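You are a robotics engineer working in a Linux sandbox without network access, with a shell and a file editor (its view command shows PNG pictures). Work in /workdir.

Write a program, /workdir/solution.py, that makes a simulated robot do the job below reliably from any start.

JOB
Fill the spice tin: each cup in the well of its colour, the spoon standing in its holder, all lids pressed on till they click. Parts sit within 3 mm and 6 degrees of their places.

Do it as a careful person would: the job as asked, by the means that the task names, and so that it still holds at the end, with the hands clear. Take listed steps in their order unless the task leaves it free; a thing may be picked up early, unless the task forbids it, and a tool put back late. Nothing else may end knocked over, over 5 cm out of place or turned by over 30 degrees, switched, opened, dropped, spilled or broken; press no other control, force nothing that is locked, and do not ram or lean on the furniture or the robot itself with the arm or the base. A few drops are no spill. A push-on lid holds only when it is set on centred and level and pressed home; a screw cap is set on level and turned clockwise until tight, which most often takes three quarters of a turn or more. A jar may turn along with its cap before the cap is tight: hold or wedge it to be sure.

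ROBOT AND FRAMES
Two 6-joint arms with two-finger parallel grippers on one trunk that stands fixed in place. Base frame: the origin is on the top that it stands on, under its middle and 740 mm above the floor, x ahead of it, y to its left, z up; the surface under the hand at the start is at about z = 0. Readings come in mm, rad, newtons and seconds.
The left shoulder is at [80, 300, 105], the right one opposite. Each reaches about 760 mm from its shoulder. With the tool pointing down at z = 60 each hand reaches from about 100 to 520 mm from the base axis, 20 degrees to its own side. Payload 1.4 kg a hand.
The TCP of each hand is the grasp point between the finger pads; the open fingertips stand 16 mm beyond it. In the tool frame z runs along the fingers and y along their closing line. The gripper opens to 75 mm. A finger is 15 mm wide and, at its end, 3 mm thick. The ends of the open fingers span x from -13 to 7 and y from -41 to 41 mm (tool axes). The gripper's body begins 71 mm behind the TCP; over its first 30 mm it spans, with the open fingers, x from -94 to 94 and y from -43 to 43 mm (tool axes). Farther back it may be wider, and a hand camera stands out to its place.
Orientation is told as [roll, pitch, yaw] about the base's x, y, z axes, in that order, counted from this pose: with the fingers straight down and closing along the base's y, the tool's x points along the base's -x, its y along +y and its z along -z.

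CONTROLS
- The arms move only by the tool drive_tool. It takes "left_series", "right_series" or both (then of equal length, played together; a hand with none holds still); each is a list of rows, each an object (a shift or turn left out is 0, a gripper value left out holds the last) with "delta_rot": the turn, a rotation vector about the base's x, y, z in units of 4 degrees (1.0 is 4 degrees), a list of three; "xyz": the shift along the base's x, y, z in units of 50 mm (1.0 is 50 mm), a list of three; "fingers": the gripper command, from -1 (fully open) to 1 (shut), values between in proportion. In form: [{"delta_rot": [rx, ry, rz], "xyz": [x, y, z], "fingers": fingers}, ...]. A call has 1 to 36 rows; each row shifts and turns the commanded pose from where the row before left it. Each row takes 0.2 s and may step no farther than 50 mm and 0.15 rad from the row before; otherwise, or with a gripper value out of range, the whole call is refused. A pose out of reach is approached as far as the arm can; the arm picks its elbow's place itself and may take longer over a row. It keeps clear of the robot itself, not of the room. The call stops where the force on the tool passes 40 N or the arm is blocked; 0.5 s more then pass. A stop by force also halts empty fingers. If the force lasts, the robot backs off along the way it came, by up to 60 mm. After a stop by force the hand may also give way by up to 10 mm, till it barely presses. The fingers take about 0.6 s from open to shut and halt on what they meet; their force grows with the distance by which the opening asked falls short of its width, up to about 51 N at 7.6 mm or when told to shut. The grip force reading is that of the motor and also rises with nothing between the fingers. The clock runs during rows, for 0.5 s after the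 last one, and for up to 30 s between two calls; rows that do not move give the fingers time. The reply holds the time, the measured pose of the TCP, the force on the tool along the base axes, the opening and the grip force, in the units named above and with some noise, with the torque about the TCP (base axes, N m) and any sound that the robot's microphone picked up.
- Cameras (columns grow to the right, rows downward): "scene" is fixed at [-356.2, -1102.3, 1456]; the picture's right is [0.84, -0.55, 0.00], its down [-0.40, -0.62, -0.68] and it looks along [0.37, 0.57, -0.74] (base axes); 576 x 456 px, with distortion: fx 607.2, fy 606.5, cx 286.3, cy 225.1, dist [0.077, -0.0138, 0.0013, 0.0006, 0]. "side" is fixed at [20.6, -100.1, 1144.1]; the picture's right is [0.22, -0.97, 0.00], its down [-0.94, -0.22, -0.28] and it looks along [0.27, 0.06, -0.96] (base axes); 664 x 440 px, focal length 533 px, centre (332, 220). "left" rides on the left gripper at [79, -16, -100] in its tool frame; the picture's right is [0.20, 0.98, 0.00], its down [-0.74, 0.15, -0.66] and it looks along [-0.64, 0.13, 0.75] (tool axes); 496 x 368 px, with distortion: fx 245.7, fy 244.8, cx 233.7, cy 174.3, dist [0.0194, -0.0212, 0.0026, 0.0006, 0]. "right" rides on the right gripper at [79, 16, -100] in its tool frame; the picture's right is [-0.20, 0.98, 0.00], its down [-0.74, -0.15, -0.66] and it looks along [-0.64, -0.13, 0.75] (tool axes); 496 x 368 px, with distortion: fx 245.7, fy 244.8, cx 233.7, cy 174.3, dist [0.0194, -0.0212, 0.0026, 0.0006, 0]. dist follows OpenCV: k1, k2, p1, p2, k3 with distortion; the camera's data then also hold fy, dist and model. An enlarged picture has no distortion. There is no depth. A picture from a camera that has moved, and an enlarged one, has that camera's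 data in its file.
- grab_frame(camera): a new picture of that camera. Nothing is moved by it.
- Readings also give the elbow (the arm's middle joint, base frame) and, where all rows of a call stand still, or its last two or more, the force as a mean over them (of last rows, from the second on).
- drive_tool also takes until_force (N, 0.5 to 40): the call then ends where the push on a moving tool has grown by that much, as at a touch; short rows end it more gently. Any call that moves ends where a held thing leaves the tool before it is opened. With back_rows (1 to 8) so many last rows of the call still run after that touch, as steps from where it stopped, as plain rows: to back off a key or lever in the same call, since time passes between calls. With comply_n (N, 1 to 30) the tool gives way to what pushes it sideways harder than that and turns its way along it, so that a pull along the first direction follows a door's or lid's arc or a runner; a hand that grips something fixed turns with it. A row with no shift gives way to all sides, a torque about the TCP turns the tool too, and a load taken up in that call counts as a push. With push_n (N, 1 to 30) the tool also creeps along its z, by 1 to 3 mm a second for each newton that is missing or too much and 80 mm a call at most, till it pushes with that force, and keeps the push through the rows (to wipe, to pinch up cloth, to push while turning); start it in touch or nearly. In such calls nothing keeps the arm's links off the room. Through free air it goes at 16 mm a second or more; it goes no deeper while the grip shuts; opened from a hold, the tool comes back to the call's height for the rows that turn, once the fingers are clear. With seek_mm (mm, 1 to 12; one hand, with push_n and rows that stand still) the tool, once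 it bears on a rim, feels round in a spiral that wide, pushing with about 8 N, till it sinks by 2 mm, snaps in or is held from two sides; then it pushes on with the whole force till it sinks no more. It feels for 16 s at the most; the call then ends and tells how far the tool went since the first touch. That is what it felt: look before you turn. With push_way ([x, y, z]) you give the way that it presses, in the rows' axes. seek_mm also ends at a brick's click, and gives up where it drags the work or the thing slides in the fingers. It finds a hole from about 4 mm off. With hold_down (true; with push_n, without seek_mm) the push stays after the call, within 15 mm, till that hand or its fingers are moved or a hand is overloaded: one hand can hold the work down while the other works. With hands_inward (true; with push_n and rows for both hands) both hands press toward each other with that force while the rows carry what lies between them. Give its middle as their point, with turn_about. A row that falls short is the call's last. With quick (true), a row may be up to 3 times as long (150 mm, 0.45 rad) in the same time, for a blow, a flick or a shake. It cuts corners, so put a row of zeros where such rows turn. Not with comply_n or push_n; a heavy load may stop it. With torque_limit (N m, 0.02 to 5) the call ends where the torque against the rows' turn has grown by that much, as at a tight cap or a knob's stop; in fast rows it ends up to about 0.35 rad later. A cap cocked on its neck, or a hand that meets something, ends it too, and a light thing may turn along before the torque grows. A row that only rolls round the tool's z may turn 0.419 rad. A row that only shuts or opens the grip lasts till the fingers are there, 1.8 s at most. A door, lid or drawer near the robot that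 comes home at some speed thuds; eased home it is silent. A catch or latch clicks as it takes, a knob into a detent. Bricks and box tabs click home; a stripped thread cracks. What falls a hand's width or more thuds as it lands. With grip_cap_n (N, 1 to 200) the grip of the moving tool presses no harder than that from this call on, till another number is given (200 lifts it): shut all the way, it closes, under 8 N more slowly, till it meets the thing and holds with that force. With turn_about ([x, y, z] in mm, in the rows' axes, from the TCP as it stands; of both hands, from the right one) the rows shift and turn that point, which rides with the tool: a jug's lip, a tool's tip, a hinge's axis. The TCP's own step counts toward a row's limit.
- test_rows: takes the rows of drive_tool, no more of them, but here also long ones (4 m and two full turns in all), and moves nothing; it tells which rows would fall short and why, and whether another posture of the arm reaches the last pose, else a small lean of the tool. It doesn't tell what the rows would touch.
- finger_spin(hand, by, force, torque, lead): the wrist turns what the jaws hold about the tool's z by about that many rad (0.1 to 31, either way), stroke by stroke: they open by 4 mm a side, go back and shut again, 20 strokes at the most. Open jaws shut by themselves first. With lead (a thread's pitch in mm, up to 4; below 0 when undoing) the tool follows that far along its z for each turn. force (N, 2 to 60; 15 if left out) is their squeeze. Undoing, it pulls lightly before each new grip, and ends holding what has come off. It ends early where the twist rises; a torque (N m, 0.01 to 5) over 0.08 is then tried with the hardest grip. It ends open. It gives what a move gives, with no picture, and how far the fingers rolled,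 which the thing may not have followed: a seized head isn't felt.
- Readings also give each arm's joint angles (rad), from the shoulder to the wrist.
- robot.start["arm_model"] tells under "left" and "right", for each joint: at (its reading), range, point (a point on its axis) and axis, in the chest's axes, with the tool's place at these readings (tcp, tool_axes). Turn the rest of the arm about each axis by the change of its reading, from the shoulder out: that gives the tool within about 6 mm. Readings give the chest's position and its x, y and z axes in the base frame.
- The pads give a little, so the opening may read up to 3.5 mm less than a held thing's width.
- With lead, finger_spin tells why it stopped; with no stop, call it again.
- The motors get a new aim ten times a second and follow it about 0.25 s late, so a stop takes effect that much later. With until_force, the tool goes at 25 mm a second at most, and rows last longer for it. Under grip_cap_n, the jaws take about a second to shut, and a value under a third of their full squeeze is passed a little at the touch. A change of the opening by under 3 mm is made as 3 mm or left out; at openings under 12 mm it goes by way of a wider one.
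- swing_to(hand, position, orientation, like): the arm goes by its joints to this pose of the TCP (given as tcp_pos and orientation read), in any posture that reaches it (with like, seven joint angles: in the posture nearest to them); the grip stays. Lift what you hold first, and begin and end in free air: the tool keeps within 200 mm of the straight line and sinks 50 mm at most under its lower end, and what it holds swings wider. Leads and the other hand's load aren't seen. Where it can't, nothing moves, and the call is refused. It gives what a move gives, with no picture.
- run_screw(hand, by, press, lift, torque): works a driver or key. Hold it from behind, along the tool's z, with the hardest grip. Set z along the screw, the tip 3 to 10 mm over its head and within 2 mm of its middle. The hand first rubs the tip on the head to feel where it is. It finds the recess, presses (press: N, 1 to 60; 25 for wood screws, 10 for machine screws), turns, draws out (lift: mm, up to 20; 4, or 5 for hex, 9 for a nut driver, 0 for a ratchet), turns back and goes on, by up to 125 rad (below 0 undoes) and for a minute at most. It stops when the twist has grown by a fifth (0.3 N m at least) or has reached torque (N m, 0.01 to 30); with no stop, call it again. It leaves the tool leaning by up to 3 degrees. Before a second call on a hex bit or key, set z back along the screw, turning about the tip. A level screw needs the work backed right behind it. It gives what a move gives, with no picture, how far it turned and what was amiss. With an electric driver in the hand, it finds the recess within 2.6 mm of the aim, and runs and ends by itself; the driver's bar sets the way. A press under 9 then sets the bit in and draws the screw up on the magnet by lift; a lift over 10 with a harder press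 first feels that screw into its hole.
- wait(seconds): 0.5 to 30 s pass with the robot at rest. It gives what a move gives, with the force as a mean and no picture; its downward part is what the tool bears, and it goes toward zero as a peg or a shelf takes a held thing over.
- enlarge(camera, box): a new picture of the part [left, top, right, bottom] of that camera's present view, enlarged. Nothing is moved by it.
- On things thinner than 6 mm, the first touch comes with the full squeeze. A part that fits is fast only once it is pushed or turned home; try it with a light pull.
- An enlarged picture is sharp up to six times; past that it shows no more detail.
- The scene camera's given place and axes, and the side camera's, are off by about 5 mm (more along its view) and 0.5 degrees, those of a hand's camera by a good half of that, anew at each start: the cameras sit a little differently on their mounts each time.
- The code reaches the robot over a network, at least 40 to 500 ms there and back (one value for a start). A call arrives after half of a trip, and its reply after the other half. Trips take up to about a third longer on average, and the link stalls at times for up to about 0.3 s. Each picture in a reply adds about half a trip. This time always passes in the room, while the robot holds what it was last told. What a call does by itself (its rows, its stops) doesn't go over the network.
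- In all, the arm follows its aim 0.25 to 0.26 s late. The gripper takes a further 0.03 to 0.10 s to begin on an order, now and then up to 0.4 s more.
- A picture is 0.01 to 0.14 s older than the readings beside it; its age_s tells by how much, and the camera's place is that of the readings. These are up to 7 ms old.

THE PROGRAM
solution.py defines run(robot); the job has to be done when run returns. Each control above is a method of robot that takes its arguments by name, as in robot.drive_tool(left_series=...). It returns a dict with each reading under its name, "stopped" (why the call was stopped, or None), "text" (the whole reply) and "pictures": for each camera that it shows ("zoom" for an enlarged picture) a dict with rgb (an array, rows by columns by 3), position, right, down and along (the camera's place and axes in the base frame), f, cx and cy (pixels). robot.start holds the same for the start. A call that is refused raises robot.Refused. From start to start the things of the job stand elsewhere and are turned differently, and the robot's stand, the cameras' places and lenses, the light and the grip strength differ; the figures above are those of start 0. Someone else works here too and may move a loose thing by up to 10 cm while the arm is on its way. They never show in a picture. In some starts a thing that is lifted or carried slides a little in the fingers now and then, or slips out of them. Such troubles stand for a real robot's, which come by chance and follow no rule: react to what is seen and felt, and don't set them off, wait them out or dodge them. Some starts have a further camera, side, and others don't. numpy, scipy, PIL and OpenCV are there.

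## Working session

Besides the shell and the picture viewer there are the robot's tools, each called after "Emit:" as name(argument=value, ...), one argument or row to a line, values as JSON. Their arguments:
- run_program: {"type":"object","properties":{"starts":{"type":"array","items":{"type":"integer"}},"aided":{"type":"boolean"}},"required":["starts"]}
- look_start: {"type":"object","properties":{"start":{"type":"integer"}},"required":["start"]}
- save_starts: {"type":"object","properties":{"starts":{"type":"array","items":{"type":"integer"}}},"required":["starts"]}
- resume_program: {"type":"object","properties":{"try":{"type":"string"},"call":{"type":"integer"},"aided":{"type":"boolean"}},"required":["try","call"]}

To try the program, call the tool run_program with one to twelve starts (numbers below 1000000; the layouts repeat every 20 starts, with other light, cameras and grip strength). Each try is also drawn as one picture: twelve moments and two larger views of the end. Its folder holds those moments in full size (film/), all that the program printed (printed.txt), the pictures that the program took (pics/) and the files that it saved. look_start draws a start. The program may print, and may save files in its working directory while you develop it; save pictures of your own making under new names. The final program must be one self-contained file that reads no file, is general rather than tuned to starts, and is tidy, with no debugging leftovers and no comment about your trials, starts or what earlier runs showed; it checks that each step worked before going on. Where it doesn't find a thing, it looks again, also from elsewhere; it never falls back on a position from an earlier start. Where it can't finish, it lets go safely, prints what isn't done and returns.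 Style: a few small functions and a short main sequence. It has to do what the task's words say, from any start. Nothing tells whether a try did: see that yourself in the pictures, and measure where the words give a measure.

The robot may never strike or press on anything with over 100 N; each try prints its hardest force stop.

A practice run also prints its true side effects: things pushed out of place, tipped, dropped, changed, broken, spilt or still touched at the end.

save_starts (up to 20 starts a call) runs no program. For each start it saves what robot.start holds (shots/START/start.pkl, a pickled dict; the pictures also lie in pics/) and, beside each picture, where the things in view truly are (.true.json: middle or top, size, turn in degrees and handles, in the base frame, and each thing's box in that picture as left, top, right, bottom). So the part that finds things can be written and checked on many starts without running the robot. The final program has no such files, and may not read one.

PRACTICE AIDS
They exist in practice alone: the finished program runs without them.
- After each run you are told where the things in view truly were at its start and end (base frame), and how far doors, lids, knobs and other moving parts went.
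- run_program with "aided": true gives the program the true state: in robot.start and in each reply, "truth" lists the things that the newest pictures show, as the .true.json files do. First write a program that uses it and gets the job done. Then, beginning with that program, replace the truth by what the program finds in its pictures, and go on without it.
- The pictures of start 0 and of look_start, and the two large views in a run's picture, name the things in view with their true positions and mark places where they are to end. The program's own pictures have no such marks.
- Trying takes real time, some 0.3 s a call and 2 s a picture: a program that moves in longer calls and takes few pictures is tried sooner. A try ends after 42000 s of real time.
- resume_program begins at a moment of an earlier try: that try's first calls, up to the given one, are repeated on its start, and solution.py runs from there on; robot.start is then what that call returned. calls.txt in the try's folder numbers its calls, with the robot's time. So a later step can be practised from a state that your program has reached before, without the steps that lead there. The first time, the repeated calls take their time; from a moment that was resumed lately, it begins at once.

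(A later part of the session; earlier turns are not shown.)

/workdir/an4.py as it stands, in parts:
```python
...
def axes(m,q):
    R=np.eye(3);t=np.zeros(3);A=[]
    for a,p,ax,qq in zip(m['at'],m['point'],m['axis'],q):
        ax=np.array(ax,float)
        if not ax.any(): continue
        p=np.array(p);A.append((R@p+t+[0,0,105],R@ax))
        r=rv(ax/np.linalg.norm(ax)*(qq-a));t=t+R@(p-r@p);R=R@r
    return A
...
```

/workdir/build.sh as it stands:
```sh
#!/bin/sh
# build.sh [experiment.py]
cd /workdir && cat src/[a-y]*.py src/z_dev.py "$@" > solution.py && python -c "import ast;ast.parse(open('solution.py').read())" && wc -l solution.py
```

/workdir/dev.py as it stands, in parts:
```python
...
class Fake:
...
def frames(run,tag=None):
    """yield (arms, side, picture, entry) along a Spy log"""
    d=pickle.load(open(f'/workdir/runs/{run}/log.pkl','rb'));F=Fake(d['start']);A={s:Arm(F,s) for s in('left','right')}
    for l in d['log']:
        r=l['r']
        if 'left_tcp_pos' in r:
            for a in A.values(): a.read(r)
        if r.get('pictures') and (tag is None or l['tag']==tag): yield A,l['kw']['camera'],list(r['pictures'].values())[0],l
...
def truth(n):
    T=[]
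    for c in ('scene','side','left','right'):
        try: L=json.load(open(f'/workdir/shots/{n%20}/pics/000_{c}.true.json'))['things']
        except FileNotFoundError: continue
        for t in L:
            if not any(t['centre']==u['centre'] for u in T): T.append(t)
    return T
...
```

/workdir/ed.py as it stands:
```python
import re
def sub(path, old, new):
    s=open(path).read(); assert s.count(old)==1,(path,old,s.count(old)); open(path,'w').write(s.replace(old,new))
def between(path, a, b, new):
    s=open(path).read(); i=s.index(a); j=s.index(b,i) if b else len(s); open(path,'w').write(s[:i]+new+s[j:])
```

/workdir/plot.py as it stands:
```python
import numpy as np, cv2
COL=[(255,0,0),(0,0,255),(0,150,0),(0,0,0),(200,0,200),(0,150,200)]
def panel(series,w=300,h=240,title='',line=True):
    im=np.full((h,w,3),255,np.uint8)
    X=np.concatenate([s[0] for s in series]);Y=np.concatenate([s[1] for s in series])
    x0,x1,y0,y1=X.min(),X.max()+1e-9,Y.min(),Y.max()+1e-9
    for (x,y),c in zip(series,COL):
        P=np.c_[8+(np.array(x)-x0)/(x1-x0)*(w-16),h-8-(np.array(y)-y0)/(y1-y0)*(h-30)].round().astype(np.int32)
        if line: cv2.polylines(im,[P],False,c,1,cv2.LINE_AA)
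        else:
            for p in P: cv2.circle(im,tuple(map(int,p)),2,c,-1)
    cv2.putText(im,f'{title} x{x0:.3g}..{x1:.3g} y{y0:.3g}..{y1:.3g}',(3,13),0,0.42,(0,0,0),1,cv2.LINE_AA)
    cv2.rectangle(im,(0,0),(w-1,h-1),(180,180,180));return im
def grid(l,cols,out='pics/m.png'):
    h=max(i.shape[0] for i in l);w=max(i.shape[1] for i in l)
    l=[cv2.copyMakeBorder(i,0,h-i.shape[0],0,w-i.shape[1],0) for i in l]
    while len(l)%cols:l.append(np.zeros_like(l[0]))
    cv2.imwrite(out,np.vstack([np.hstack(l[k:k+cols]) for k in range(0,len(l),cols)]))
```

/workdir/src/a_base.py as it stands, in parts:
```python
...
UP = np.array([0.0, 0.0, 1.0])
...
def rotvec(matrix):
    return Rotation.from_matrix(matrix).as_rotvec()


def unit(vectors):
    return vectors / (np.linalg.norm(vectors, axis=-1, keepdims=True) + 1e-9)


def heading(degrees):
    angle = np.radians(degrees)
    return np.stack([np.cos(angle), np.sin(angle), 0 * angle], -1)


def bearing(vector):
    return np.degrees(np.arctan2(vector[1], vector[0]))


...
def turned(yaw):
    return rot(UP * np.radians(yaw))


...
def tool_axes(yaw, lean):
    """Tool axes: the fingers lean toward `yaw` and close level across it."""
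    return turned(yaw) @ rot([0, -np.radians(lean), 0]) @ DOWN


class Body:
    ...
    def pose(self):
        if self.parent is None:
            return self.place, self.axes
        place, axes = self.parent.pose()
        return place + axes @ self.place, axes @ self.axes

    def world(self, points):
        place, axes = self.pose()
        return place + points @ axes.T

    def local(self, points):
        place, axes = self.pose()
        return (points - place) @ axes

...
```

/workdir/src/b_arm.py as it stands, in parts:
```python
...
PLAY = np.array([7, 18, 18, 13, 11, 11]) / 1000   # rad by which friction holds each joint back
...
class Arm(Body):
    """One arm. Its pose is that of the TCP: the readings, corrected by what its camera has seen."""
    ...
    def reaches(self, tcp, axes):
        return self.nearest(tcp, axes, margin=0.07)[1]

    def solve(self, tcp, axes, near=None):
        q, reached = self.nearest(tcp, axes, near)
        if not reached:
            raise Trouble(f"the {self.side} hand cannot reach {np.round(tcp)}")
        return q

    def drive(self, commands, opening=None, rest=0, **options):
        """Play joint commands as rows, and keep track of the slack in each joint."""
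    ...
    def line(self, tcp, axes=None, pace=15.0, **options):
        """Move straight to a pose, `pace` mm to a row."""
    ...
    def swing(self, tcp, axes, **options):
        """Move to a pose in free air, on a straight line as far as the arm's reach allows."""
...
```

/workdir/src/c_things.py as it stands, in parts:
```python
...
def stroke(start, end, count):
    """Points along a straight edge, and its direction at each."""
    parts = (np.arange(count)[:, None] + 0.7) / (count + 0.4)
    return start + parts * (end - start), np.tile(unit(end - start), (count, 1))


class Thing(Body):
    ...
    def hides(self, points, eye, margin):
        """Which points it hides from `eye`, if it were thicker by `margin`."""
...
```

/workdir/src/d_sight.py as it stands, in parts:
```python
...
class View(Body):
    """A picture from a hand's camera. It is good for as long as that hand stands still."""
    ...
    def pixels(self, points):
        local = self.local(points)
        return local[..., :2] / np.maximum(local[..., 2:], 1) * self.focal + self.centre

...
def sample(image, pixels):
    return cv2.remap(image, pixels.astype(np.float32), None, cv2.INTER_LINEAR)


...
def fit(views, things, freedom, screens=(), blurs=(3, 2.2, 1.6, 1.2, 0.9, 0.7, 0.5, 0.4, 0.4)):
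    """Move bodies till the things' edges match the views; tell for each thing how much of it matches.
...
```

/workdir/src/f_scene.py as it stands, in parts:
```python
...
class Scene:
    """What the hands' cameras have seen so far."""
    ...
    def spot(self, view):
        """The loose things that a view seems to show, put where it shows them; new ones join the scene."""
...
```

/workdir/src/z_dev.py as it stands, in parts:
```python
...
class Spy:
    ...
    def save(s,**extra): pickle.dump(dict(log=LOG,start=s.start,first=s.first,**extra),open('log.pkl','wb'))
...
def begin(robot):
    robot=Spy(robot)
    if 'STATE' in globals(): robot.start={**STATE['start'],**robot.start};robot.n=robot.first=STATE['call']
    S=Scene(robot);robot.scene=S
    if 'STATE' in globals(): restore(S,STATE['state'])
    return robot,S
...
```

View /workdir/pics/m.jpg

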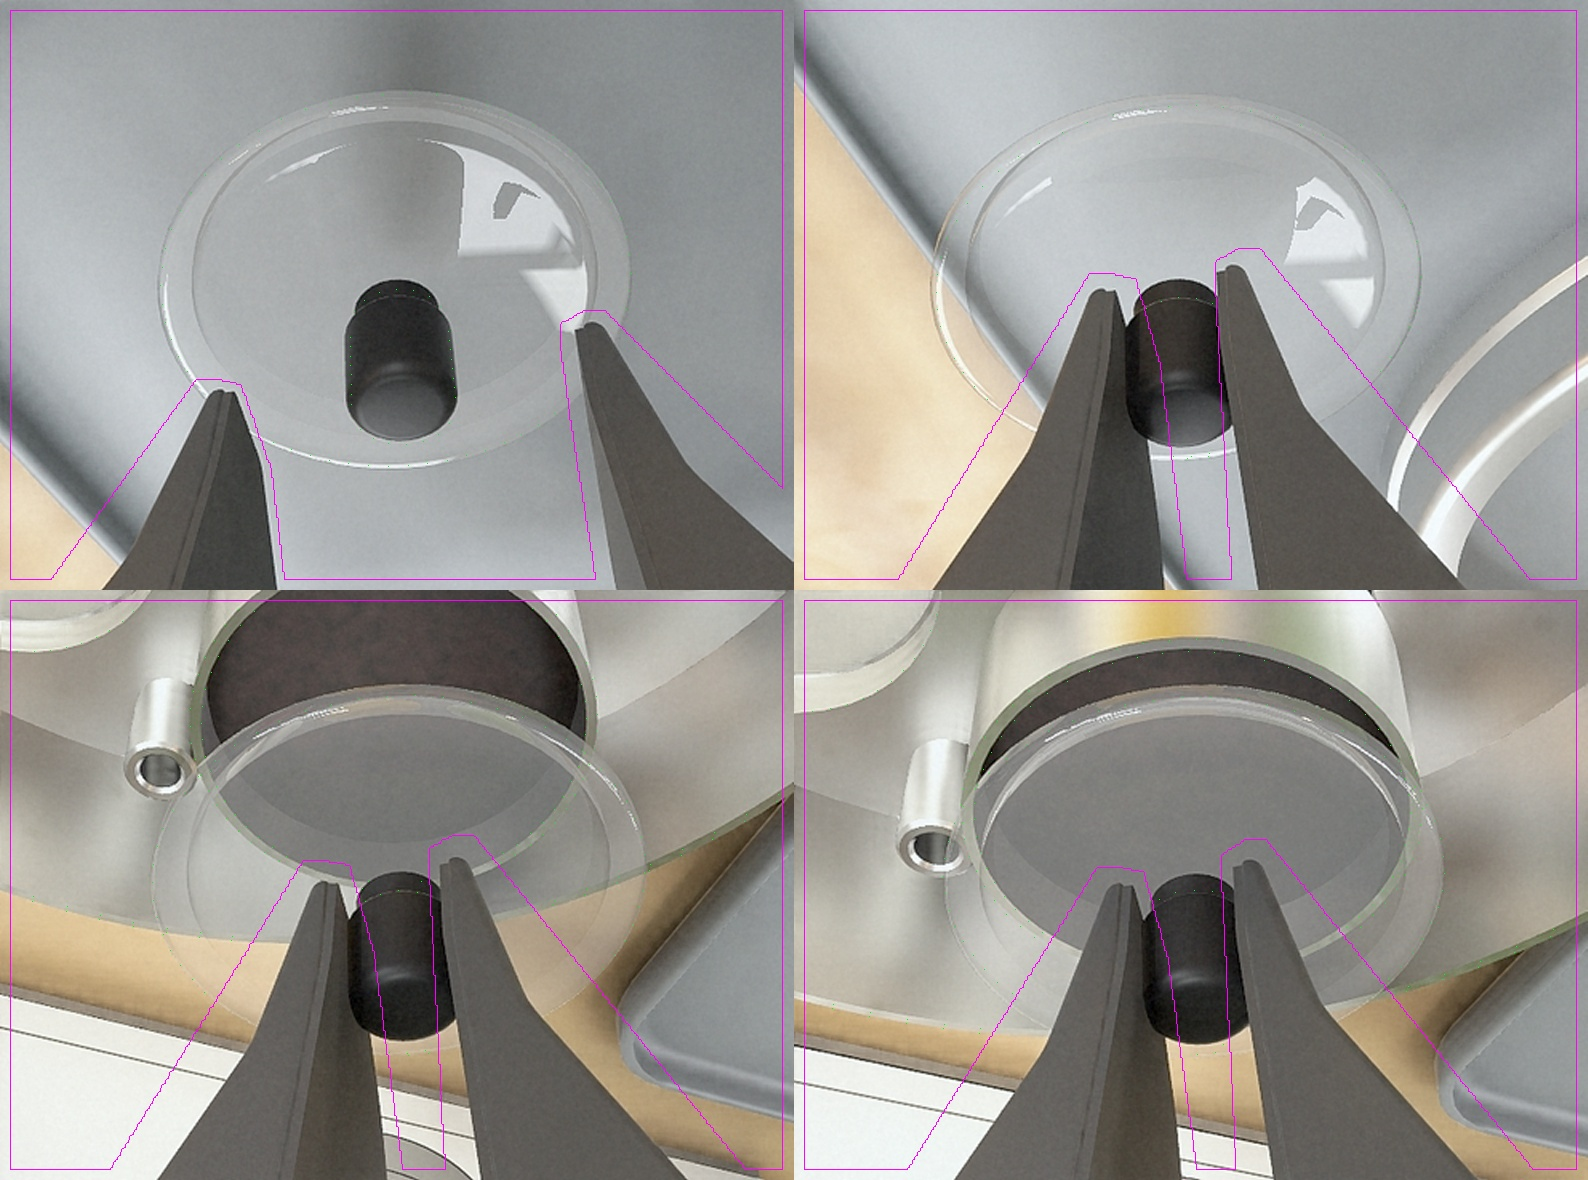

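```bash
cd /workdir
python - <<'EOF'
from dev import *
d=pickle.load(open('runs/007_start3/log.pkl','rb'))
L=d['log'] if isinstance(d,dict) else d
print(type(d),len(L),L[0].keys())
ims=[]
for i,l in enumerate(L):
    r=l.get('r',l)
    P=r.get('pictures') or {}
    for k,p in P.items():
        print(i,l.get('tag'),k,p['rgb'].shape,round(p['f']))
print([ (t['name'],t['size'],t['centre'],t['foot_top_z'],{k:v for k,v in t.items() if k not in('name','size','centre','foot_top_z','box')}) for t in truth(3) if 'cup' not in t['name']])
EOF
```

```text
<class 'dict'> 139 dict_keys(['name', 'kw', 'tag', 'r'])
93 spoon left (368, 496, 3) 246
94 spoon zoom (369, 496, 3) 509
96 spoon left (368, 496, 3) 246
97 spoon zoom (369, 496, 3) 544
99 spoon left (368, 496, 3) 246
100 spoon zoom (369, 496, 3) 726
102 lid left (368, 496, 3) 246
103 lid zoom (369, 496, 3) 706
105 lid left (368, 496, 3) 246
106 lid zoom (369, 496, 3) 615
108 cup left (368, 496, 3) 246
109 cup zoom (369, 496, 3) 668
111 cup left (368, 496, 3) 246
112 cup zoom (369, 496, 3) 574
114 big right (368, 496, 3) 246
115 big zoom (369, 496, 3) 286
117 big right (368, 496, 3) 246
118 big zoom (369, 496, 3) 583
122 hand right (368, 496, 3) 246
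123 hand zoom (369, 496, 3) 529
124 tip right (368, 496, 3) 246
125 tip zoom (369, 496, 3) 1738
127 hand right (368, 496, 3) 246
128 hand zoom (369, 496, 3) 526
129 tip right (368, 496, 3) 246
130 tip zoom (369, 496, 3) 1735
132 fing zoom (369, 496, 3) 674
134 fing zoom (369, 496, 3) 674
136 fing zoom (369, 496, 3) 674
138 fing zoom (369, 496, 3) 674
[('round spice tin', [192.0, 192.0, 50.0], [388.0, -107.0, 25.0], [0.0, 50.0], {'yaw': -91.0, 'tilt': 0}), ('little brass spoon', [15.0, 6.0, 53.0], [445.0, 349.0, 30.0], [4.0, 57.0], {'yaw': -89.0, 'tilt': 0})]
```

```bash
cd /workdir; python - <<'EOF'
from dev import *
L=pickle.load(open('runs/007_start3/log.pkl','rb'))['log']
ims=[list(L[i]['r']['pictures'].values())[0]['rgb'][...,::-1] for i in (94,97,100,114,117,118)]
grid(ims,3,'pics/m.jpg')
print([ (t['name'],t['size'],t['centre'],t['foot_top_z']) for n in range(20) for t in truth(n) if 'big' in t['name']][:3])
EOF
```

```text
[('big window lid', [200.0, 200.0, 52.0], [352.0, -569.0, 30.0], [4.0, 56.0]), ('big window lid', [200.0, 200.0, 52.0], [355.0, -460.0, 30.0], [4.0, 56.0]), ('big window lid', [200.0, 200.0, 52.0], [338.0, -446.0, 30.0], [4.0, 56.0])]
```

View /workdir/pics/m.jpg

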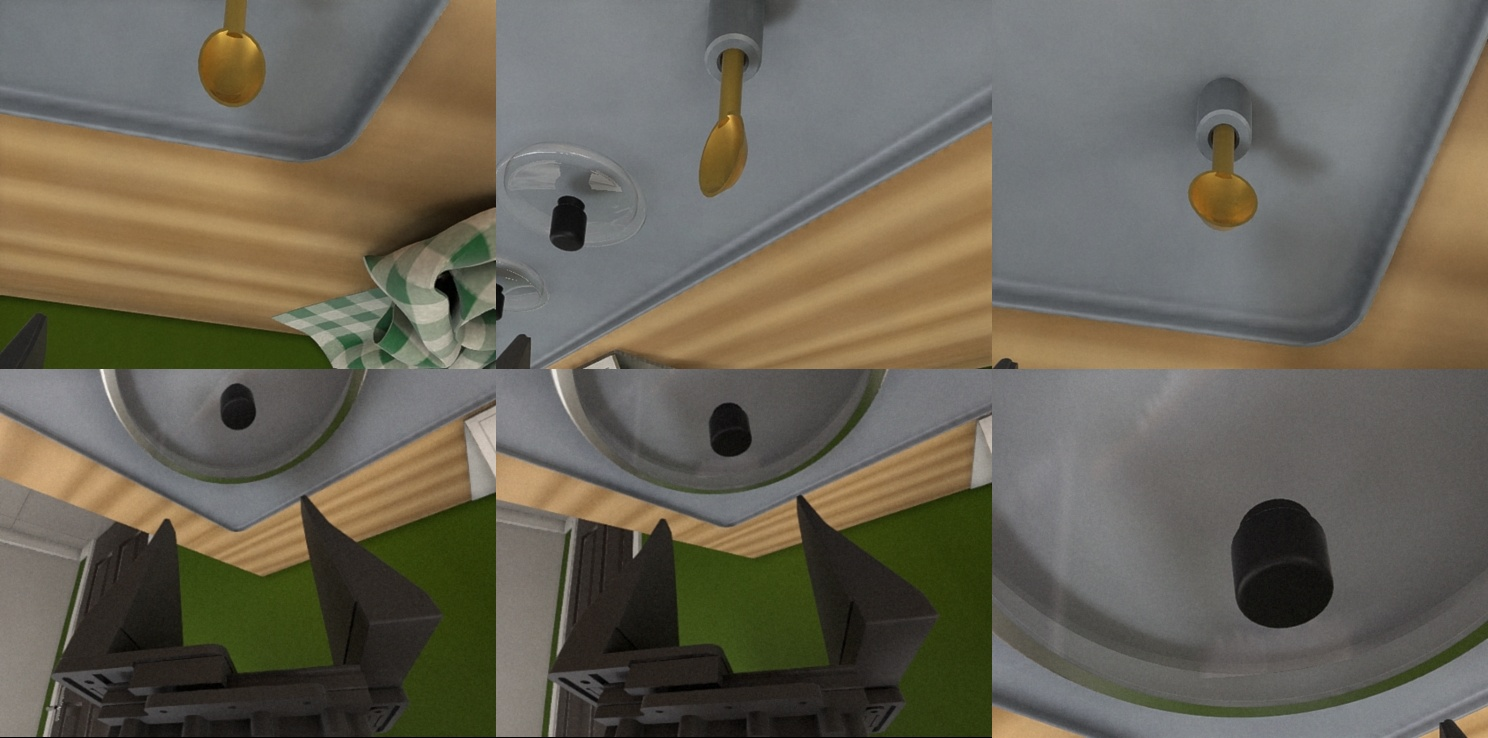

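```bash
cd /workdir; cat > x3.py <<'EOF'
def land2(self,tcp,axes,rise,pace,wig,wrows,gain):
    path=[self.solve(tcp+UP*h,axes,self.q) for h in np.linspace(rise,0,int(np.ceil(rise/pace))+1)]
    goal=path[-1];travel=goal-path[0];runs=np.abs(travel)>0.012
    way=np.where(runs,np.sign(travel),1);lead=np.where(way==self.way,self.lead,way*PLAY)
    top=np.where(runs,path[0]-way*PLAY,self.q+self.slack)
    back=np.where(runs,top,goal-PLAY-wig)
    fw=[np.where(runs,top,goal+lead-wig*(1-k/wrows)) for k in range(1,wrows+1)]
    self.drive([top,top,back,back]+fw+[fw[-1]]+[np.where(runs,q,goal)+lead for q in path],rest=1)
    self.way,self.lead=way,lead+gain*(self.slack-lead)
    return goal-self.q,travel
def run(robot):
    robot,S=begin(robot);L,R=S.left,S.right
    L.swing(np.array([300,420,140.]),tool_axes(0,10))
    rng=np.random.default_rng(1)
    V=[(25,8,.015,1),(25,8,.03,1),(25,8,.03,3),(25,13,.05,2),(25,25,.05,4),(40,10,.03,2),(40,20,.08,3)]
    res={v:[] for v in V}
    for p,yaw,lean in(((430,-60,110),35,12),((290,-230,110),50,10),((380,-300,110),-40,10),((420,60,110),45,22)):
        for v in V:
            P=np.array(p,float)+rng.normal(0,8,3);A=tool_axes(yaw,lean)
            R.swing(P+[-30,20,40],A);R.swing(P+UP*v[0],A);E=[]
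            for k in range(6):
                if k==4: P=P+rng.normal(0,1.5,3)
                e,tr=land2(R,P,A,*v,.8)
                E.append(np.r_[(R.place-P)@turned(bearing(P-R.chain.base)),e*1000])
            res[v].append(E)
        print(p,np.round(tr*1000))
    for v in V:
        E=np.array(res[v]);rms=lambda a:np.sqrt((a**2).mean(axis=tuple(range(a.ndim-1)))).round(1).tolist()
        print(v,'first',rms(E[:,0,:3]),'2nd',rms(E[:,1,:3]),'later',rms(E[:,2:,:3]),'joints',rms(E[:,2:,3:]))
    robot.save(res=res)
EOF
./build.sh x3.py
```

```text
887 solution.py
```

Emit:
run_program(
  starts=[0,5],
  aided=true,
)

```text
start 0: the program crashed; ended at 123 s after 42 calls; force stops 0; side effects: none; picture: runs/015_start0/film.png
truly, at the start (base frame, mm): round spice tin middle [377.0, -86.0, 25.0], turned -84.0 degrees; little brass spoon middle [447.0, 369.0, 30.0], turned -90.0 degrees; mustard cup middle [237.0, 94.0, 25.0], turned -90.0 degrees; masoor cup middle [237.0, 186.0, 25.0], turned -90.0 degrees; turmeric cup middle [238.0, 278.0, 25.0], turned -90.0 degrees; fennel cup middle [239.0, 370.0, 25.0], turned -90.0 degrees; cumin cup middle [341.0, 94.0, 25.0], turned -90.0 degrees; chilli cup middle [341.0, 186.0, 25.0], turned -90.0 degrees; urad cup middle [342.0, 278.0, 25.0], turned -90.0 degrees; clear cup lid middle [343.0, 370.0, 16.0], turned -90.0 degrees; clear cup lid middle [445.0, 93.0, 16.0], turned -90.0 degrees; clear cup lid middle [445.0, 185.0, 16.0], turned -90.0 degrees; clear cup lid middle [446.0, 277.0, 16.0], turned -90.0 degrees; clear cup lid middle [221.0, -308.0, 16.0], turned -84.0 degrees; clear cup lid middle [324.0, -297.0, 16.0], turned -84.0 degrees; clear cup lid middle [427.0, -285.0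, 16.0], turned -84.0 degrees
truly, at the end (base frame, mm): round spice tin middle [377.0, -86.0, 25.0], turned -84.0 degrees; little brass spoon middle [447.0, 369.0, 30.0], turned -90.0 degrees; mustard cup middle [237.0, 94.0, 25.0], turned -90.0 degrees; masoor cup middle [237.0, 186.0, 25.0], turned -90.0 degrees; turmeric cup middle [238.0, 278.0, 25.0], turned -90.0 degrees; fennel cup middle [239.0, 370.0, 25.0], turned -90.0 degrees; cumin cup middle [341.0, 94.0, 25.0], turned -90.0 degrees; chilli cup middle [341.0, 186.0, 25.0], turned -90.0 degrees; urad cup middle [342.0, 278.0, 25.0], turned -90.0 degrees; clear cup lid middle [343.0, 370.0, 16.0], turned -90.0 degrees; clear cup lid middle [445.0, 93.0, 16.0], turned -90.0 degrees; clear cup lid middle [445.0, 185.0, 16.0], turned -90.0 degrees; clear cup lid middle [446.0, 277.0, 16.0], turned -90.0 degrees; clear cup lid middle [221.0, -308.0, 16.0], turned -84.0 degrees; clear cup lid middle [324.0, -297.0, 16.0], turned -84.0 degrees; clear cup lid middle [427.0, -285.0, 16.0], turned -84.0 degrees
Traceback (most recent call last):
  File "solution.py", line 877, in run
    R.swing(P+[-30,20,40],A);R.swing(P+UP*v[0],A);E=[]
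                             ~~~~~~~^^^^^^^^^^^^^
  File "solution.py", line 232, in swing
    goal, path, ends = self.solve(tcp, axes), [self.q], []
                       ~~~~~~~~~~^^^^^^^^^^^
  File "solution.py", line 183, in solve
    raise Trouble(f"the {self.side} hand cannot reach {np.round(tcp)}")
<run_path>.Trouble: the right hand cannot reach [447. -69. 147.]

start 5: the program crashed; ended at 127 s after 42 calls; force stops 0; side effects: none; picture: runs/015_start5/film.png
truly, at the start (base frame, mm): round spice tin middle [378.0, -204.0, 25.0], turned -92.0 degrees; little brass spoon middle [468.0, 253.0, 30.0], turned -90.0 degrees; mustard cup middle [260.0, -23.0, 25.0], turned -90.0 degrees; masoor cup middle [260.0, 69.0, 25.0], turned -90.0 degrees; turmeric cup middle [260.0, 161.0, 25.0], turned -90.0 degrees; fennel cup middle [260.0, 253.0, 25.0], turned -90.0 degrees; cumin cup middle [364.0, -23.0, 25.0], turned -90.0 degrees; chilli cup middle [364.0, 69.0, 25.0], turned -90.0 degrees; urad cup middle [364.0, 161.0, 25.0], turned -90.0 degrees; clear cup lid middle [364.0, 253.0, 16.0], turned -90.0 degrees; clear cup lid middle [468.0, -23.0, 16.0], turned -90.0 degrees; clear cup lid middle [468.0, 69.0, 16.0], turned -90.0 degrees; clear cup lid middle [468.0, 161.0, 16.0], turned -90.0 degrees; clear cup lid middle [244.0, -387.0, 16.0], turned -87.0 degrees; clear cup lid middle [347.0, -382.0, 16.0], turned -87.0 degrees; clear cup lid middle [451.0, -377.0, 16.0], turned -87.0 degrees
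truly, at the end (base frame, mm): round spice tin middle [378.0, -204.0, 25.0], turned -92.0 degrees; little brass spoon middle [468.0, 253.0, 30.0], turned -90.0 degrees; mustard cup middle [260.0, -23.0, 25.0], turned -90.0 degrees; masoor cup middle [260.0, 69.0, 25.0], turned -90.0 degrees; turmeric cup middle [260.0, 161.0, 25.0], turned -90.0 degrees; fennel cup middle [260.0, 253.0, 25.0], turned -90.0 degrees; cumin cup middle [364.0, -23.0, 25.0], turned -90.0 degrees; chilli cup middle [364.0, 69.0, 25.0], turned -90.0 degrees; urad cup middle [364.0, 161.0, 25.0], turned -90.0 degrees; clear cup lid middle [364.0, 253.0, 16.0], turned -90.0 degrees; clear cup lid middle [468.0, -23.0, 16.0], turned -90.0 degrees; clear cup lid middle [468.0, 69.0, 16.0], turned -90.0 degrees; clear cup lid middle [468.0, 161.0, 16.0], turned -90.0 degrees; clear cup lid middle [244.0, -387.0, 16.0], turned -87.0 degrees; clear cup lid middle [347.0, -382.0, 16.0], turned -87.0 degrees; clear cup lid middle [451.0, -377.0, 16.0], turned -87.0 degrees
Traceback (most recent call last):
  File "solution.py", line 877, in run
    R.swing(P+[-30,20,40],A);R.swing(P+UP*v[0],A);E=[]
                             ~~~~~~~^^^^^^^^^^^^^
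  File "solution.py", line 232, in swing
    goal, path, ends = self.solve(tcp, axes), [self.q], []
                       ~~~~~~~~~~^^^^^^^^^^^
  File "solution.py", line 183, in solve
    raise Trouble(f"the {self.side} hand cannot reach {np.round(tcp)}")
<run_path>.Trouble: the right hand cannot reach [447. -69. 147.]
```

```bash
cd /workdir; sed -i 's/(((430,-60,110),35,12),((290,-230,110),50,10),((380,-300,110),-40,10),((420,60,110),45,22))/(((410,-80,85),35,14),((290,-230,85),50,10),((380,-300,85),-40,10),((400,40,85),45,24))/; s/rng.normal(0,8,3)/rng.normal(0,5,3)/; s/P+\[-30,20,40\]/P+[-50,10,30]/' x3.py; ./build.sh x3.py; python - <<'EOF'
from dev import *
R=Arm(Fake(pickle.load(open('shots/0/start.pkl','rb'))),'right')
for p,yaw,lean in (((410,-80,85),35,14),((290,-230,85),50,10),((380,-300,85),-40,10),((400,40,85),45,24)): print(R.reaches(np.array(p)+[10,10,50.],tool_axes(yaw,lean)))
EOF
```

```text
887 solution.py
True
True
True
True
```

Emit:
run_program(
  starts=[0,5],
  aided=true,
)

```text
start 0: the program ran to its end; ended at 674 s after 225 calls; force stops 0; side effects: none; picture: runs/016_start0/film.png
truly, at the start (base frame, mm): round spice tin middle [377.0, -86.0, 25.0], turned -84.0 degrees; little brass spoon middle [447.0, 369.0, 30.0], turned -90.0 degrees; mustard cup middle [237.0, 94.0, 25.0], turned -90.0 degrees; masoor cup middle [237.0, 186.0, 25.0], turned -90.0 degrees; turmeric cup middle [238.0, 278.0, 25.0], turned -90.0 degrees; fennel cup middle [239.0, 370.0, 25.0], turned -90.0 degrees; cumin cup middle [341.0, 94.0, 25.0], turned -90.0 degrees; chilli cup middle [341.0, 186.0, 25.0], turned -90.0 degrees; urad cup middle [342.0, 278.0, 25.0], turned -90.0 degrees; clear cup lid middle [343.0,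 370.0, 16.0], turned -90.0 degrees; clear cup lid middle [445.0, 93.0, 16.0], turned -90.0 degrees; clear cup lid middle [445.0, 185.0, 16.0], turned -90.0 degrees; clear cup lid middle [446.0, 277.0, 16.0], turned -90.0 degrees; clear cup lid middle [221.0, -308.0, 16.0], turned -84.0 degrees; clear cup lid middle [324.0, -297.0, 16.0], turned -84.0 degrees; clear cup lid middle [427.0, -285.0, 16.0], turned -84.0 degrees
truly, at the end (base frame, mm): round spice tin middle [377.0, -86.0, 25.0], turned -84.0 degrees; little brass spoon middle [447.0, 369.0, 30.0], turned -90.0 degrees; mustard cup middle [237.0, 94.0, 25.0], turned -90.0 degrees; masoor cup middle [237.0, 186.0, 25.0], turned -90.0 degrees; turmeric cup middle [238.0, 278.0, 25.0], turned -90.0 degrees; fennel cup middle [239.0, 370.0, 25.0], turned -90.0 degrees; cumin cup middle [339.0, 95.0, 25.0], turned -91.0 degrees; chilli cup middle [341.0, 186.0, 25.0], turned -90.0 degrees; urad cup middle [342.0, 278.0, 25.0], turned -90.0 degrees; clear cup lid middle [343.0, 370.0, 16.0], turned -90.0 degrees; clear cup lid middle [445.0, 93.0, 16.0], turned -90.0 degrees; clear cup lid middle [445.0, 185.0, 16.0], turned -90.0 degrees; clear cup lid middle [446.0, 277.0, 16.0], turned -90.0 degrees; clear cup lid middle [221.0, -308.0, 16.0], turned -84.0 degrees; clear cup lid middle [324.0, -297.0, 16.0], turned -84.0 degrees; clear cup lid middle [449.0, -354.0, 16.0], turned -83.0 degrees
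(410, -80, 85) [  -0.   -6.  167. -161.   -0.   -0.]
(290, -230, 85) [   0.   10.  151. -160.    0.    0.]
(380, -300, 85) [  -0.   16.  140. -156.   -0.   -0.]
(400, 40, 85) [  -0.  -22.  196. -174.   -0.    0.]
(25, 8, 0.015, 1) first [1.5, 1.8, 1.0] 2nd [0.8, 1.0, 0.9] later [0.7, 0.5, 2.1] joints [1.7, 2.7, 6.4, 4.6, 1.8, 1.6]
(25, 8, 0.03, 1) first [1.1, 1.0, 2.7] 2nd [0.4, 1.8, 1.3] later [0.7, 0.7, 1.0] joints [1.8, 2.8, 3.7, 2.4, 2.1, 2.2]
(25, 8, 0.03, 3) first [0.9, 0.9, 1.0] 2nd [0.6, 0.6, 1.1] later [0.6, 0.6, 1.0] joints [1.3, 5.6, 6.2, 4.6, 1.8, 2.7]
(25, 13, 0.05, 2) first [1.1, 0.9, 2.3] 2nd [1.5, 0.7, 2.2] later [0.7, 0.7, 1.7] joints [2.3, 3.7, 4.9, 4.1, 2.3, 3.0]
(25, 25, 0.05, 4) first [0.8, 1.2, 1.7] 2nd [0.5, 0.4, 1.3] later [0.9, 0.7, 1.1] joints [2.2, 4.2, 7.0, 5.2, 2.7, 3.1]
(40, 10, 0.03, 2) first [0.8, 0.5, 1.6] 2nd [0.5, 0.9, 1.5] later [0.8, 0.6, 2.3] joints [2.1, 4.4, 5.3, 5.3, 2.4, 2.7]
(40, 20, 0.08, 3) first [0.6, 0.6, 1.2] 2nd [1.6, 0.7, 0.8] later [1.0, 0.8, 1.5] joints [2.6, 3.4, 6.3, 4.6, 2.1, 4.0]

start 5: the program ran to its end; ended at 698 s after 225 calls; force stops 0; side effects: none; picture: runs/016_start5/film.png
truly, at the start (base frame, mm): round spice tin middle [378.0, -204.0, 25.0], turned -92.0 degrees; little brass spoon middle [468.0, 253.0, 30.0], turned -90.0 degrees; mustard cup middle [260.0, -23.0, 25.0], turned -90.0 degrees; masoor cup middle [260.0, 69.0, 25.0], turned -90.0 degrees; turmeric cup middle [260.0, 161.0, 25.0], turned -90.0 degrees; fennel cup middle [260.0, 253.0, 25.0], turned -90.0 degrees; cumin cup middle [364.0, -23.0, 25.0], turned -90.0 degrees; chilli cup middle [364.0, 69.0, 25.0], turned -90.0 degrees; urad cup middle [364.0, 161.0, 25.0], turned -90.0 degrees; clear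 cup lid middle [364.0, 253.0, 16.0], turned -90.0 degrees; clear cup lid middle [468.0, -23.0, 16.0], turned -90.0 degrees; clear cup lid middle [468.0, 69.0, 16.0], turned -90.0 degrees; clear cup lid middle [468.0, 161.0, 16.0], turned -90.0 degrees; clear cup lid middle [244.0, -387.0, 16.0], turned -87.0 degrees; clear cup lid middle [347.0, -382.0, 16.0], turned -87.0 degrees; clear cup lid middle [451.0, -377.0, 16.0], turned -87.0 degrees
truly, at the end (base frame, mm): round spice tin middle [378.0, -204.0, 25.0], turned -92.0 degrees; little brass spoon middle [468.0, 253.0, 30.0], turned -90.0 degrees; mustard cup middle [260.0, -23.0, 25.0], turned -90.0 degrees; masoor cup middle [260.0, 69.0, 25.0], turned -90.0 degrees; turmeric cup middle [260.0, 161.0, 25.0], turned -90.0 degrees; fennel cup middle [260.0, 253.0, 25.0], turned -90.0 degrees; cumin cup middle [364.0, -23.0, 25.0], turned -90.0 degrees; chilli cup middle [364.0, 69.0, 25.0], turned -90.0 degrees; urad cup middle [364.0, 161.0, 25.0], turned -90.0 degrees; clear cup lid middle [364.0, 253.0, 16.0], turned -90.0 degrees; clear cup lid middle [468.0, -23.0, 16.0], turned -90.0 degrees; clear cup lid middle [468.0, 69.0, 16.0], turned -90.0 degrees; clear cup lid middle [468.0, 161.0, 16.0], turned -90.0 degrees; clear cup lid middle [244.0, -387.0, 16.0], turned -87.0 degrees; clear cup lid middle [347.0, -382.0, 16.0], turned -87.0 degrees; clear cup lid middle [451.0, -377.0, 16.0], turned -87.0 degrees
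(410, -80, 85) [  -0.   -6.  167. -162.    0.    0.]
(290, -230, 85) [  -0.   10.  151. -160.    0.   -0.]
(380, -300, 85) [  -0.   16.  140. -156.   -0.   -0.]
(400, 40, 85) [   0.  -22.  196. -174.    0.   -0.]
(25, 8, 0.015, 1) first [1.5, 1.3, 0.7] 2nd [0.8, 0.7, 2.2] later [1.2, 0.9, 1.3] joints [3.4, 4.1, 7.5, 4.8, 2.2, 3.5]
(25, 8, 0.03, 1) first [0.8, 1.2, 2.0] 2nd [0.9, 0.9, 1.9] later [0.9, 1.0, 1.5] joints [3.0, 4.9, 8.2, 5.6, 2.5, 3.2]
(25, 8, 0.03, 3) first [1.1, 1.0, 1.6] 2nd [0.8, 0.8, 0.9] later [1.2, 0.6, 1.6] joints [2.1, 4.7, 7.9, 5.3, 2.5, 2.4]
(25, 13, 0.05, 2) first [1.2, 1.9, 1.8] 2nd [1.4, 0.9, 1.1] later [1.2, 0.9, 1.8] joints [2.6, 5.1, 7.6, 4.7, 1.9, 2.7]
(25, 25, 0.05, 4) first [2.0, 1.0, 1.9] 2nd [0.7, 1.2, 1.1] later [0.9, 0.9, 1.4] joints [3.2, 3.7, 7.5, 6.4, 1.9, 2.9]
(40, 10, 0.03, 2) first [1.6, 1.5, 1.9] 2nd [0.5, 0.5, 1.5] later [0.9, 0.7, 1.6] joints [2.4, 3.5, 5.8, 5.3, 3.1, 2.9]
(40, 20, 0.08, 3) first [1.1, 1.0, 0.7] 2nd [1.2, 1.5, 0.3] later [1.8, 0.9, 2.8] joints [2.6, 5.7, 13.5, 8.8, 2.4, 3.2]
```

```bash
cd /workdir
python - <<'EOF'
from dev import *
L=pickle.load(open('runs/011_start0/log.pkl','rb'))['log']
a=L[9]['r']['pictures']['right']['rgb'][0:200,150:420,::-1];b=L[7]['r']['pictures']['right']['rgb'][130:250,150:312,::-1]
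grid([cv2.resize(a,(810,600),interpolation=cv2.INTER_CUBIC),cv2.resize(b,(810,600),interpolation=cv2.INTER_CUBIC)],2,'pics/m.jpg')
EOF
```

```text
(no output)
```

View /workdir/pics/m.jpg

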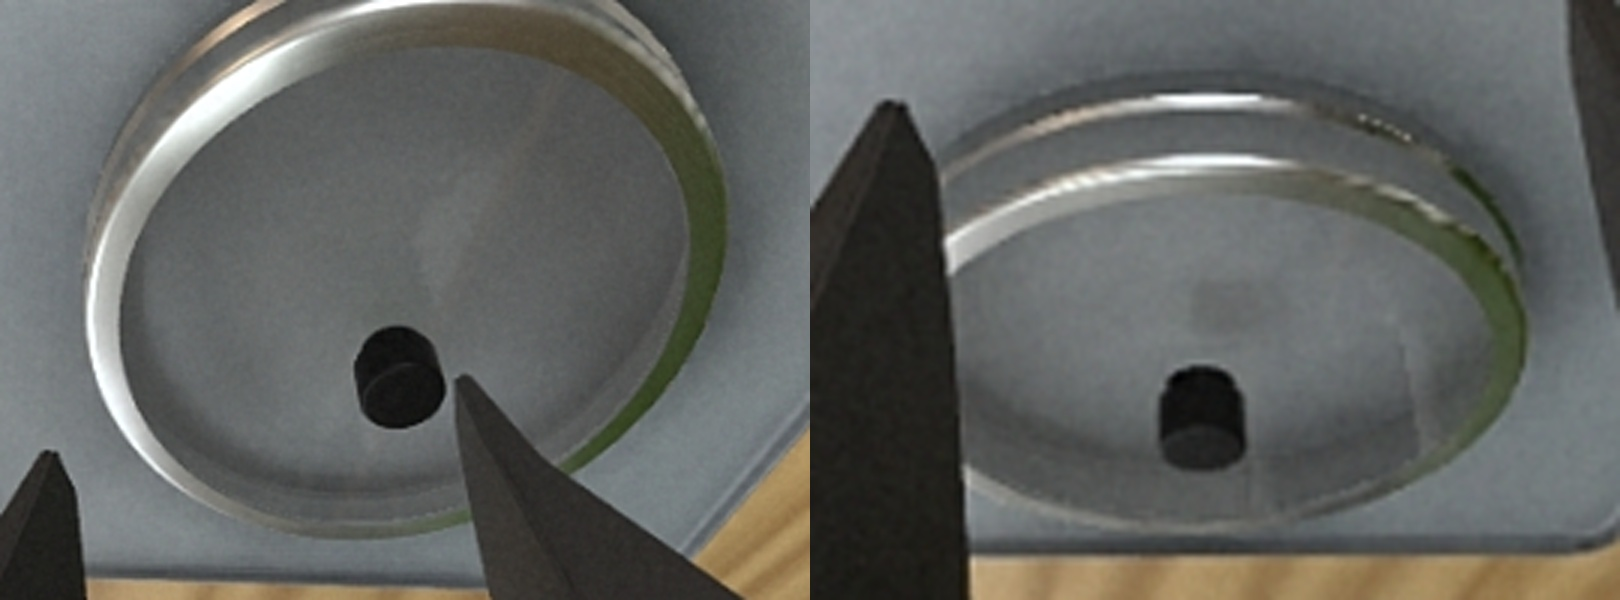

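```bash
cd /workdir; cat > /tmp/e.py <<'EOF'
from ed import *
between('src/c_things.py','# A shape has','FINGER = ','''# A shape has its origin in the middle of its foot. Rings are round edges: (x, y, z, radius, side), where side
# is 0 for all round, 1 for the near side alone and -1 for the far side. Tubes are its bulk: (x, y, bottom, top,
# inner radius, outer radius). Posts are tubes whose sides show. Grip is the height and width at which it is held.
Shape = collections.namedtuple("Shape", "rings tubes posts radius height grip match")
TRAY = 4.0
WELLS = {"turmeric": np.zeros(3), "urad": 61.3 * heading(-30), "mustard": 61.3 * heading(30),
         "chilli": 61.3 * heading(-90), "cumin": 61.3 * heading(-150), "fennel": 61.3 * heading(90),
         "masoor": 61.3 * heading(150)}          # in the order of the instruction sheet
HOLDER = np.array([80.0, 0.0, 27.0])
TIN = Shape([(x, y, 11.7, 25.7, 0) for x, y, _ in WELLS.values()] + [(0, 0, 50, 96, 0), (0, 0, 50, 95, 0)],
            [(0, 0, 0, 50, 95, 96)], [], 96, 50, None, 0.5)
CUP = Shape([(0, 0, 42, 28, 0), (0, 0, 42, 26.5, 0)], [(0, 0, 0, 42, 0, 28)], [], 28, 42, (38.5, 56), 0.55)
LID = Shape([(0, 0, 6, 29, 0), (0, 0, 6.8, 4.6, 1), (0, 0, 23.5, 5.65, -1)], [], [(0, 0, 11, 22.5, 0, 6)],
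            29, 24, (17, 12), 0.4)
BIG_LID = Shape([(0, 0, 30, 89, 0), (0, 0, 51.5, 10.6, -1)], [], [(0, 0, 35, 50, 0, 11)], 100, 52, (43, 22), 0.4)
SPOON = Shape([], [], [(0, 0, 0, 34, 0, 2.5)], 8, 53, (45, 6), 0.3)
''')
between('src/c_things.py','        for x, y, z, radius in self.shape.rings','        return [np.vstack(part)','''        for x, y, z, radius, side in self.shape.rings:
            angles = np.linspace(-180, 180, int(12 * np.sqrt(radius)), endpoint=False)
            angles = angles[side * heading(angles)[:, 0] >= 0.45 * abs(side)] + bearing(eye - [x, y, 0])
            found.append(([x, y, z] + radius * heading(angles), heading(angles + 90)))
        for x, y, bottom, top, _, radius in self.shape.posts:
            for side in radius * heading(bearing(eye - [x, y, 0]) + np.array([-90, 90])):
                found.append(stroke(side + [x, y, bottom], side + [x, y, top], int((top - bottom) / 2) + 1))
''')
EOF
PYTHONPATH=. python /tmp/e.py
cat > prof.py <<'EOF'
from dev import *
def profile(pairs,centre,zs,rs,screens=lambda t:(),sigma=.4):
    """mean edge nearness for rings (z,r) over (view,thing[,screens]) pairs; near, side, far"""
    M=np.zeros((3,len(zs),len(rs)));N=M.copy()
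    for v,t,scr in pairs:
        eye=v.pose()[0];f=bearing(t.local(eye)-centre);ang=np.linspace(-180,180,72,endpoint=False)
        g=cv2.GaussianBlur(v.lab,None,.6);gx,gy=cv2.Sobel(g,-1,1,0)/8,cv2.Sobel(g,-1,0,1)/8
        part=np.where(abs(ang)<55,0,np.where(abs(ang)>125,2,1))
        P=t.world(centre+zs[:,None,None,None]*UP+rs[None,:,None,None]*heading(ang+f));T=heading(ang+f+90)@t.pose()[1].T
        U=v.pixels(P);al=unit(v.pixels(P+.1*T)-U);n=al[...,::-1]*[1,-1];U2=U.reshape(-1,72,2)
        s=np.linalg.norm(sample(gx,U2)*n.reshape(-1,72,2)[...,:1]+sample(gy,U2)*n.reshape(-1,72,2)[...,1:],axis=2)
        ok=sample(v.free,U2)>.9
        for o in scr: ok&=~o.hides(P.reshape(-1,3),eye,.8).reshape(ok.shape)
        s=(s/(s+4)*ok).reshape(len(zs),len(rs),72);ok=ok.reshape(s.shape)
        for k in range(3): M[k]+=s[...,part==k].sum(2);N[k]+=ok[...,part==k].sum(2)
    return M/np.maximum(N,1)
def draw(M,zs,rs,px,step=5):
    out=[]
    for m in list(M)+[M.mean(0)]:
        im=cv2.applyColorMap(cv2.resize((255*(m-m.min())/np.ptp(m)).astype(np.uint8),None,fx=px,fy=px,interpolation=cv2.INTER_CUBIC)[::-1].copy(),cv2.COLORMAP_INFERNO)
        for i,z in enumerate(zs):
            if abs(z/step-round(z/step))<1e-6: y=int(im.shape[0]-(i+.5)*px);cv2.line(im,(0,y),(im.shape[1],y),(120,120,120),1);cv2.putText(im,'%g'%z,(2,y-2),0,.4,(255,255,255))
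        for i,r in enumerate(rs):
            if abs(r/step-round(r/step))<1e-6: x=int((i+.5)*px);cv2.line(im,(x,0),(x,im.shape[0]),(120,120,120),1);cv2.putText(im,'%g'%r,(x+2,12),0,.4,(255,255,255))
        out.append(im)
    return out
EOF
cat > k3.py <<'EOF'
from prof import *
pairs=[]
for n in (0,1,2,4,5,6,7,9,10,13,17,19):
    Vs=[]
    for A,side,pic,l in frames(f'008_start{n}','survey'):
        if side!='right': continue
        a=A[side];S=Scene(Fake(a.robot.start));b=S.right;b.read_tcp,b.read_axes,b.place,b.axes,b.width=a.read_tcp,a.read_axes,a.read_tcp,a.read_axes,a.width
        v=View(b,pic);S.frame=lambda a:v
        sp=S.spot(v);big=[t for t in sp if t.shape is BIG_LID]
        if not big: continue
        for k in range(2): sup=fit([v],sp,{b:([3,3,0],[0,0,3]),**{t:([0,0,0],[8,8,0]) for t in sp}},sp)
        print(n,len(sp),b.place[2]-b.read_tcp[2],np.degrees(rotvec(b.axes@b.read_axes.T)),big[0].place,round(sup[big[0]],2),[t['centre'] for t in truth(n) if 'big' in t['name']])
        pairs.append((v,big[0],[]))
zs,rs=np.arange(-5,42,.5),np.arange(80,106,.5)
grid(draw(profile(pairs,np.zeros(3),zs,rs),zs,rs,6),4,'pics/m.jpg')
EOF
python k3.py
```

```text
1 3 0.8698116732150538 [-0.01 -1.97  0.02] [ 290.28 -577.06    4.  ] 0.63 []
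1 2 0.472763587029732 [ 0.25  0.29 -0.  ] [ 294.26 -570.27    4.  ] 0.61 []
2 1 -8.843738498602818 [ 0.56 -1.42  0.02] [ 337.51 -466.49    4.  ] 0.79 []
2 1 -0.09394086799866841 [-1.51  1.07 -0.  ] [ 330.25 -687.03    4.  ] 0.24 []
4 3 6.394980242722852 [ 3.13 -1.    0.01] [ 341.62 -586.65    4.  ] 0.63 []
5 1 -11.414419801468284 [-3.23 -2.47  0.02] [ 348.93 -538.95    4.  ] 0.82 []
5 1 -9.154686745125204 [-2.87 -0.89 -0.01] [ 354.96 -546.01    4.  ] 0.77 []
7 1 7.883450766590869 [ 1.11 -1.22 -0.03] [ 300.2  -472.84    4.  ] 0.68 []
9 3 -3.401703101452256 [-0.17 -0.97  0.  ] [ 358.58 -586.47    4.  ] 0.71 []
9 1 -2.9403115684076795 [ 1.44 -0.74 -0.  ] [ 370.13 -597.02    4.  ] 0.58 []
13 3 5.311873058029988 [ 1.46  0.44 -0.01] [ 357.67 -581.37    4.  ] 0.65 [[352.0, -569.0, 30.0]]
13 1 -5.97779658554704 [ 3.49 -0.29  0.01] [ 340.6  -569.16    4.  ] 0.7 [[352.0, -569.0, 30.0]]
17 2 6.044098235077399 [ 1.85  0.06 -0.  ] [ 345.34 -557.89    4.  ] 0.72 []
17 1 -10.6966422592279 [ 1.5  -2.19 -0.01] [ 342.09 -547.71    4.  ] 0.77 []
19 1 11.446399267474305 [ 3.64  0.49 -0.01] [ 306.16 -482.38    4.  ] 0.67 []
```

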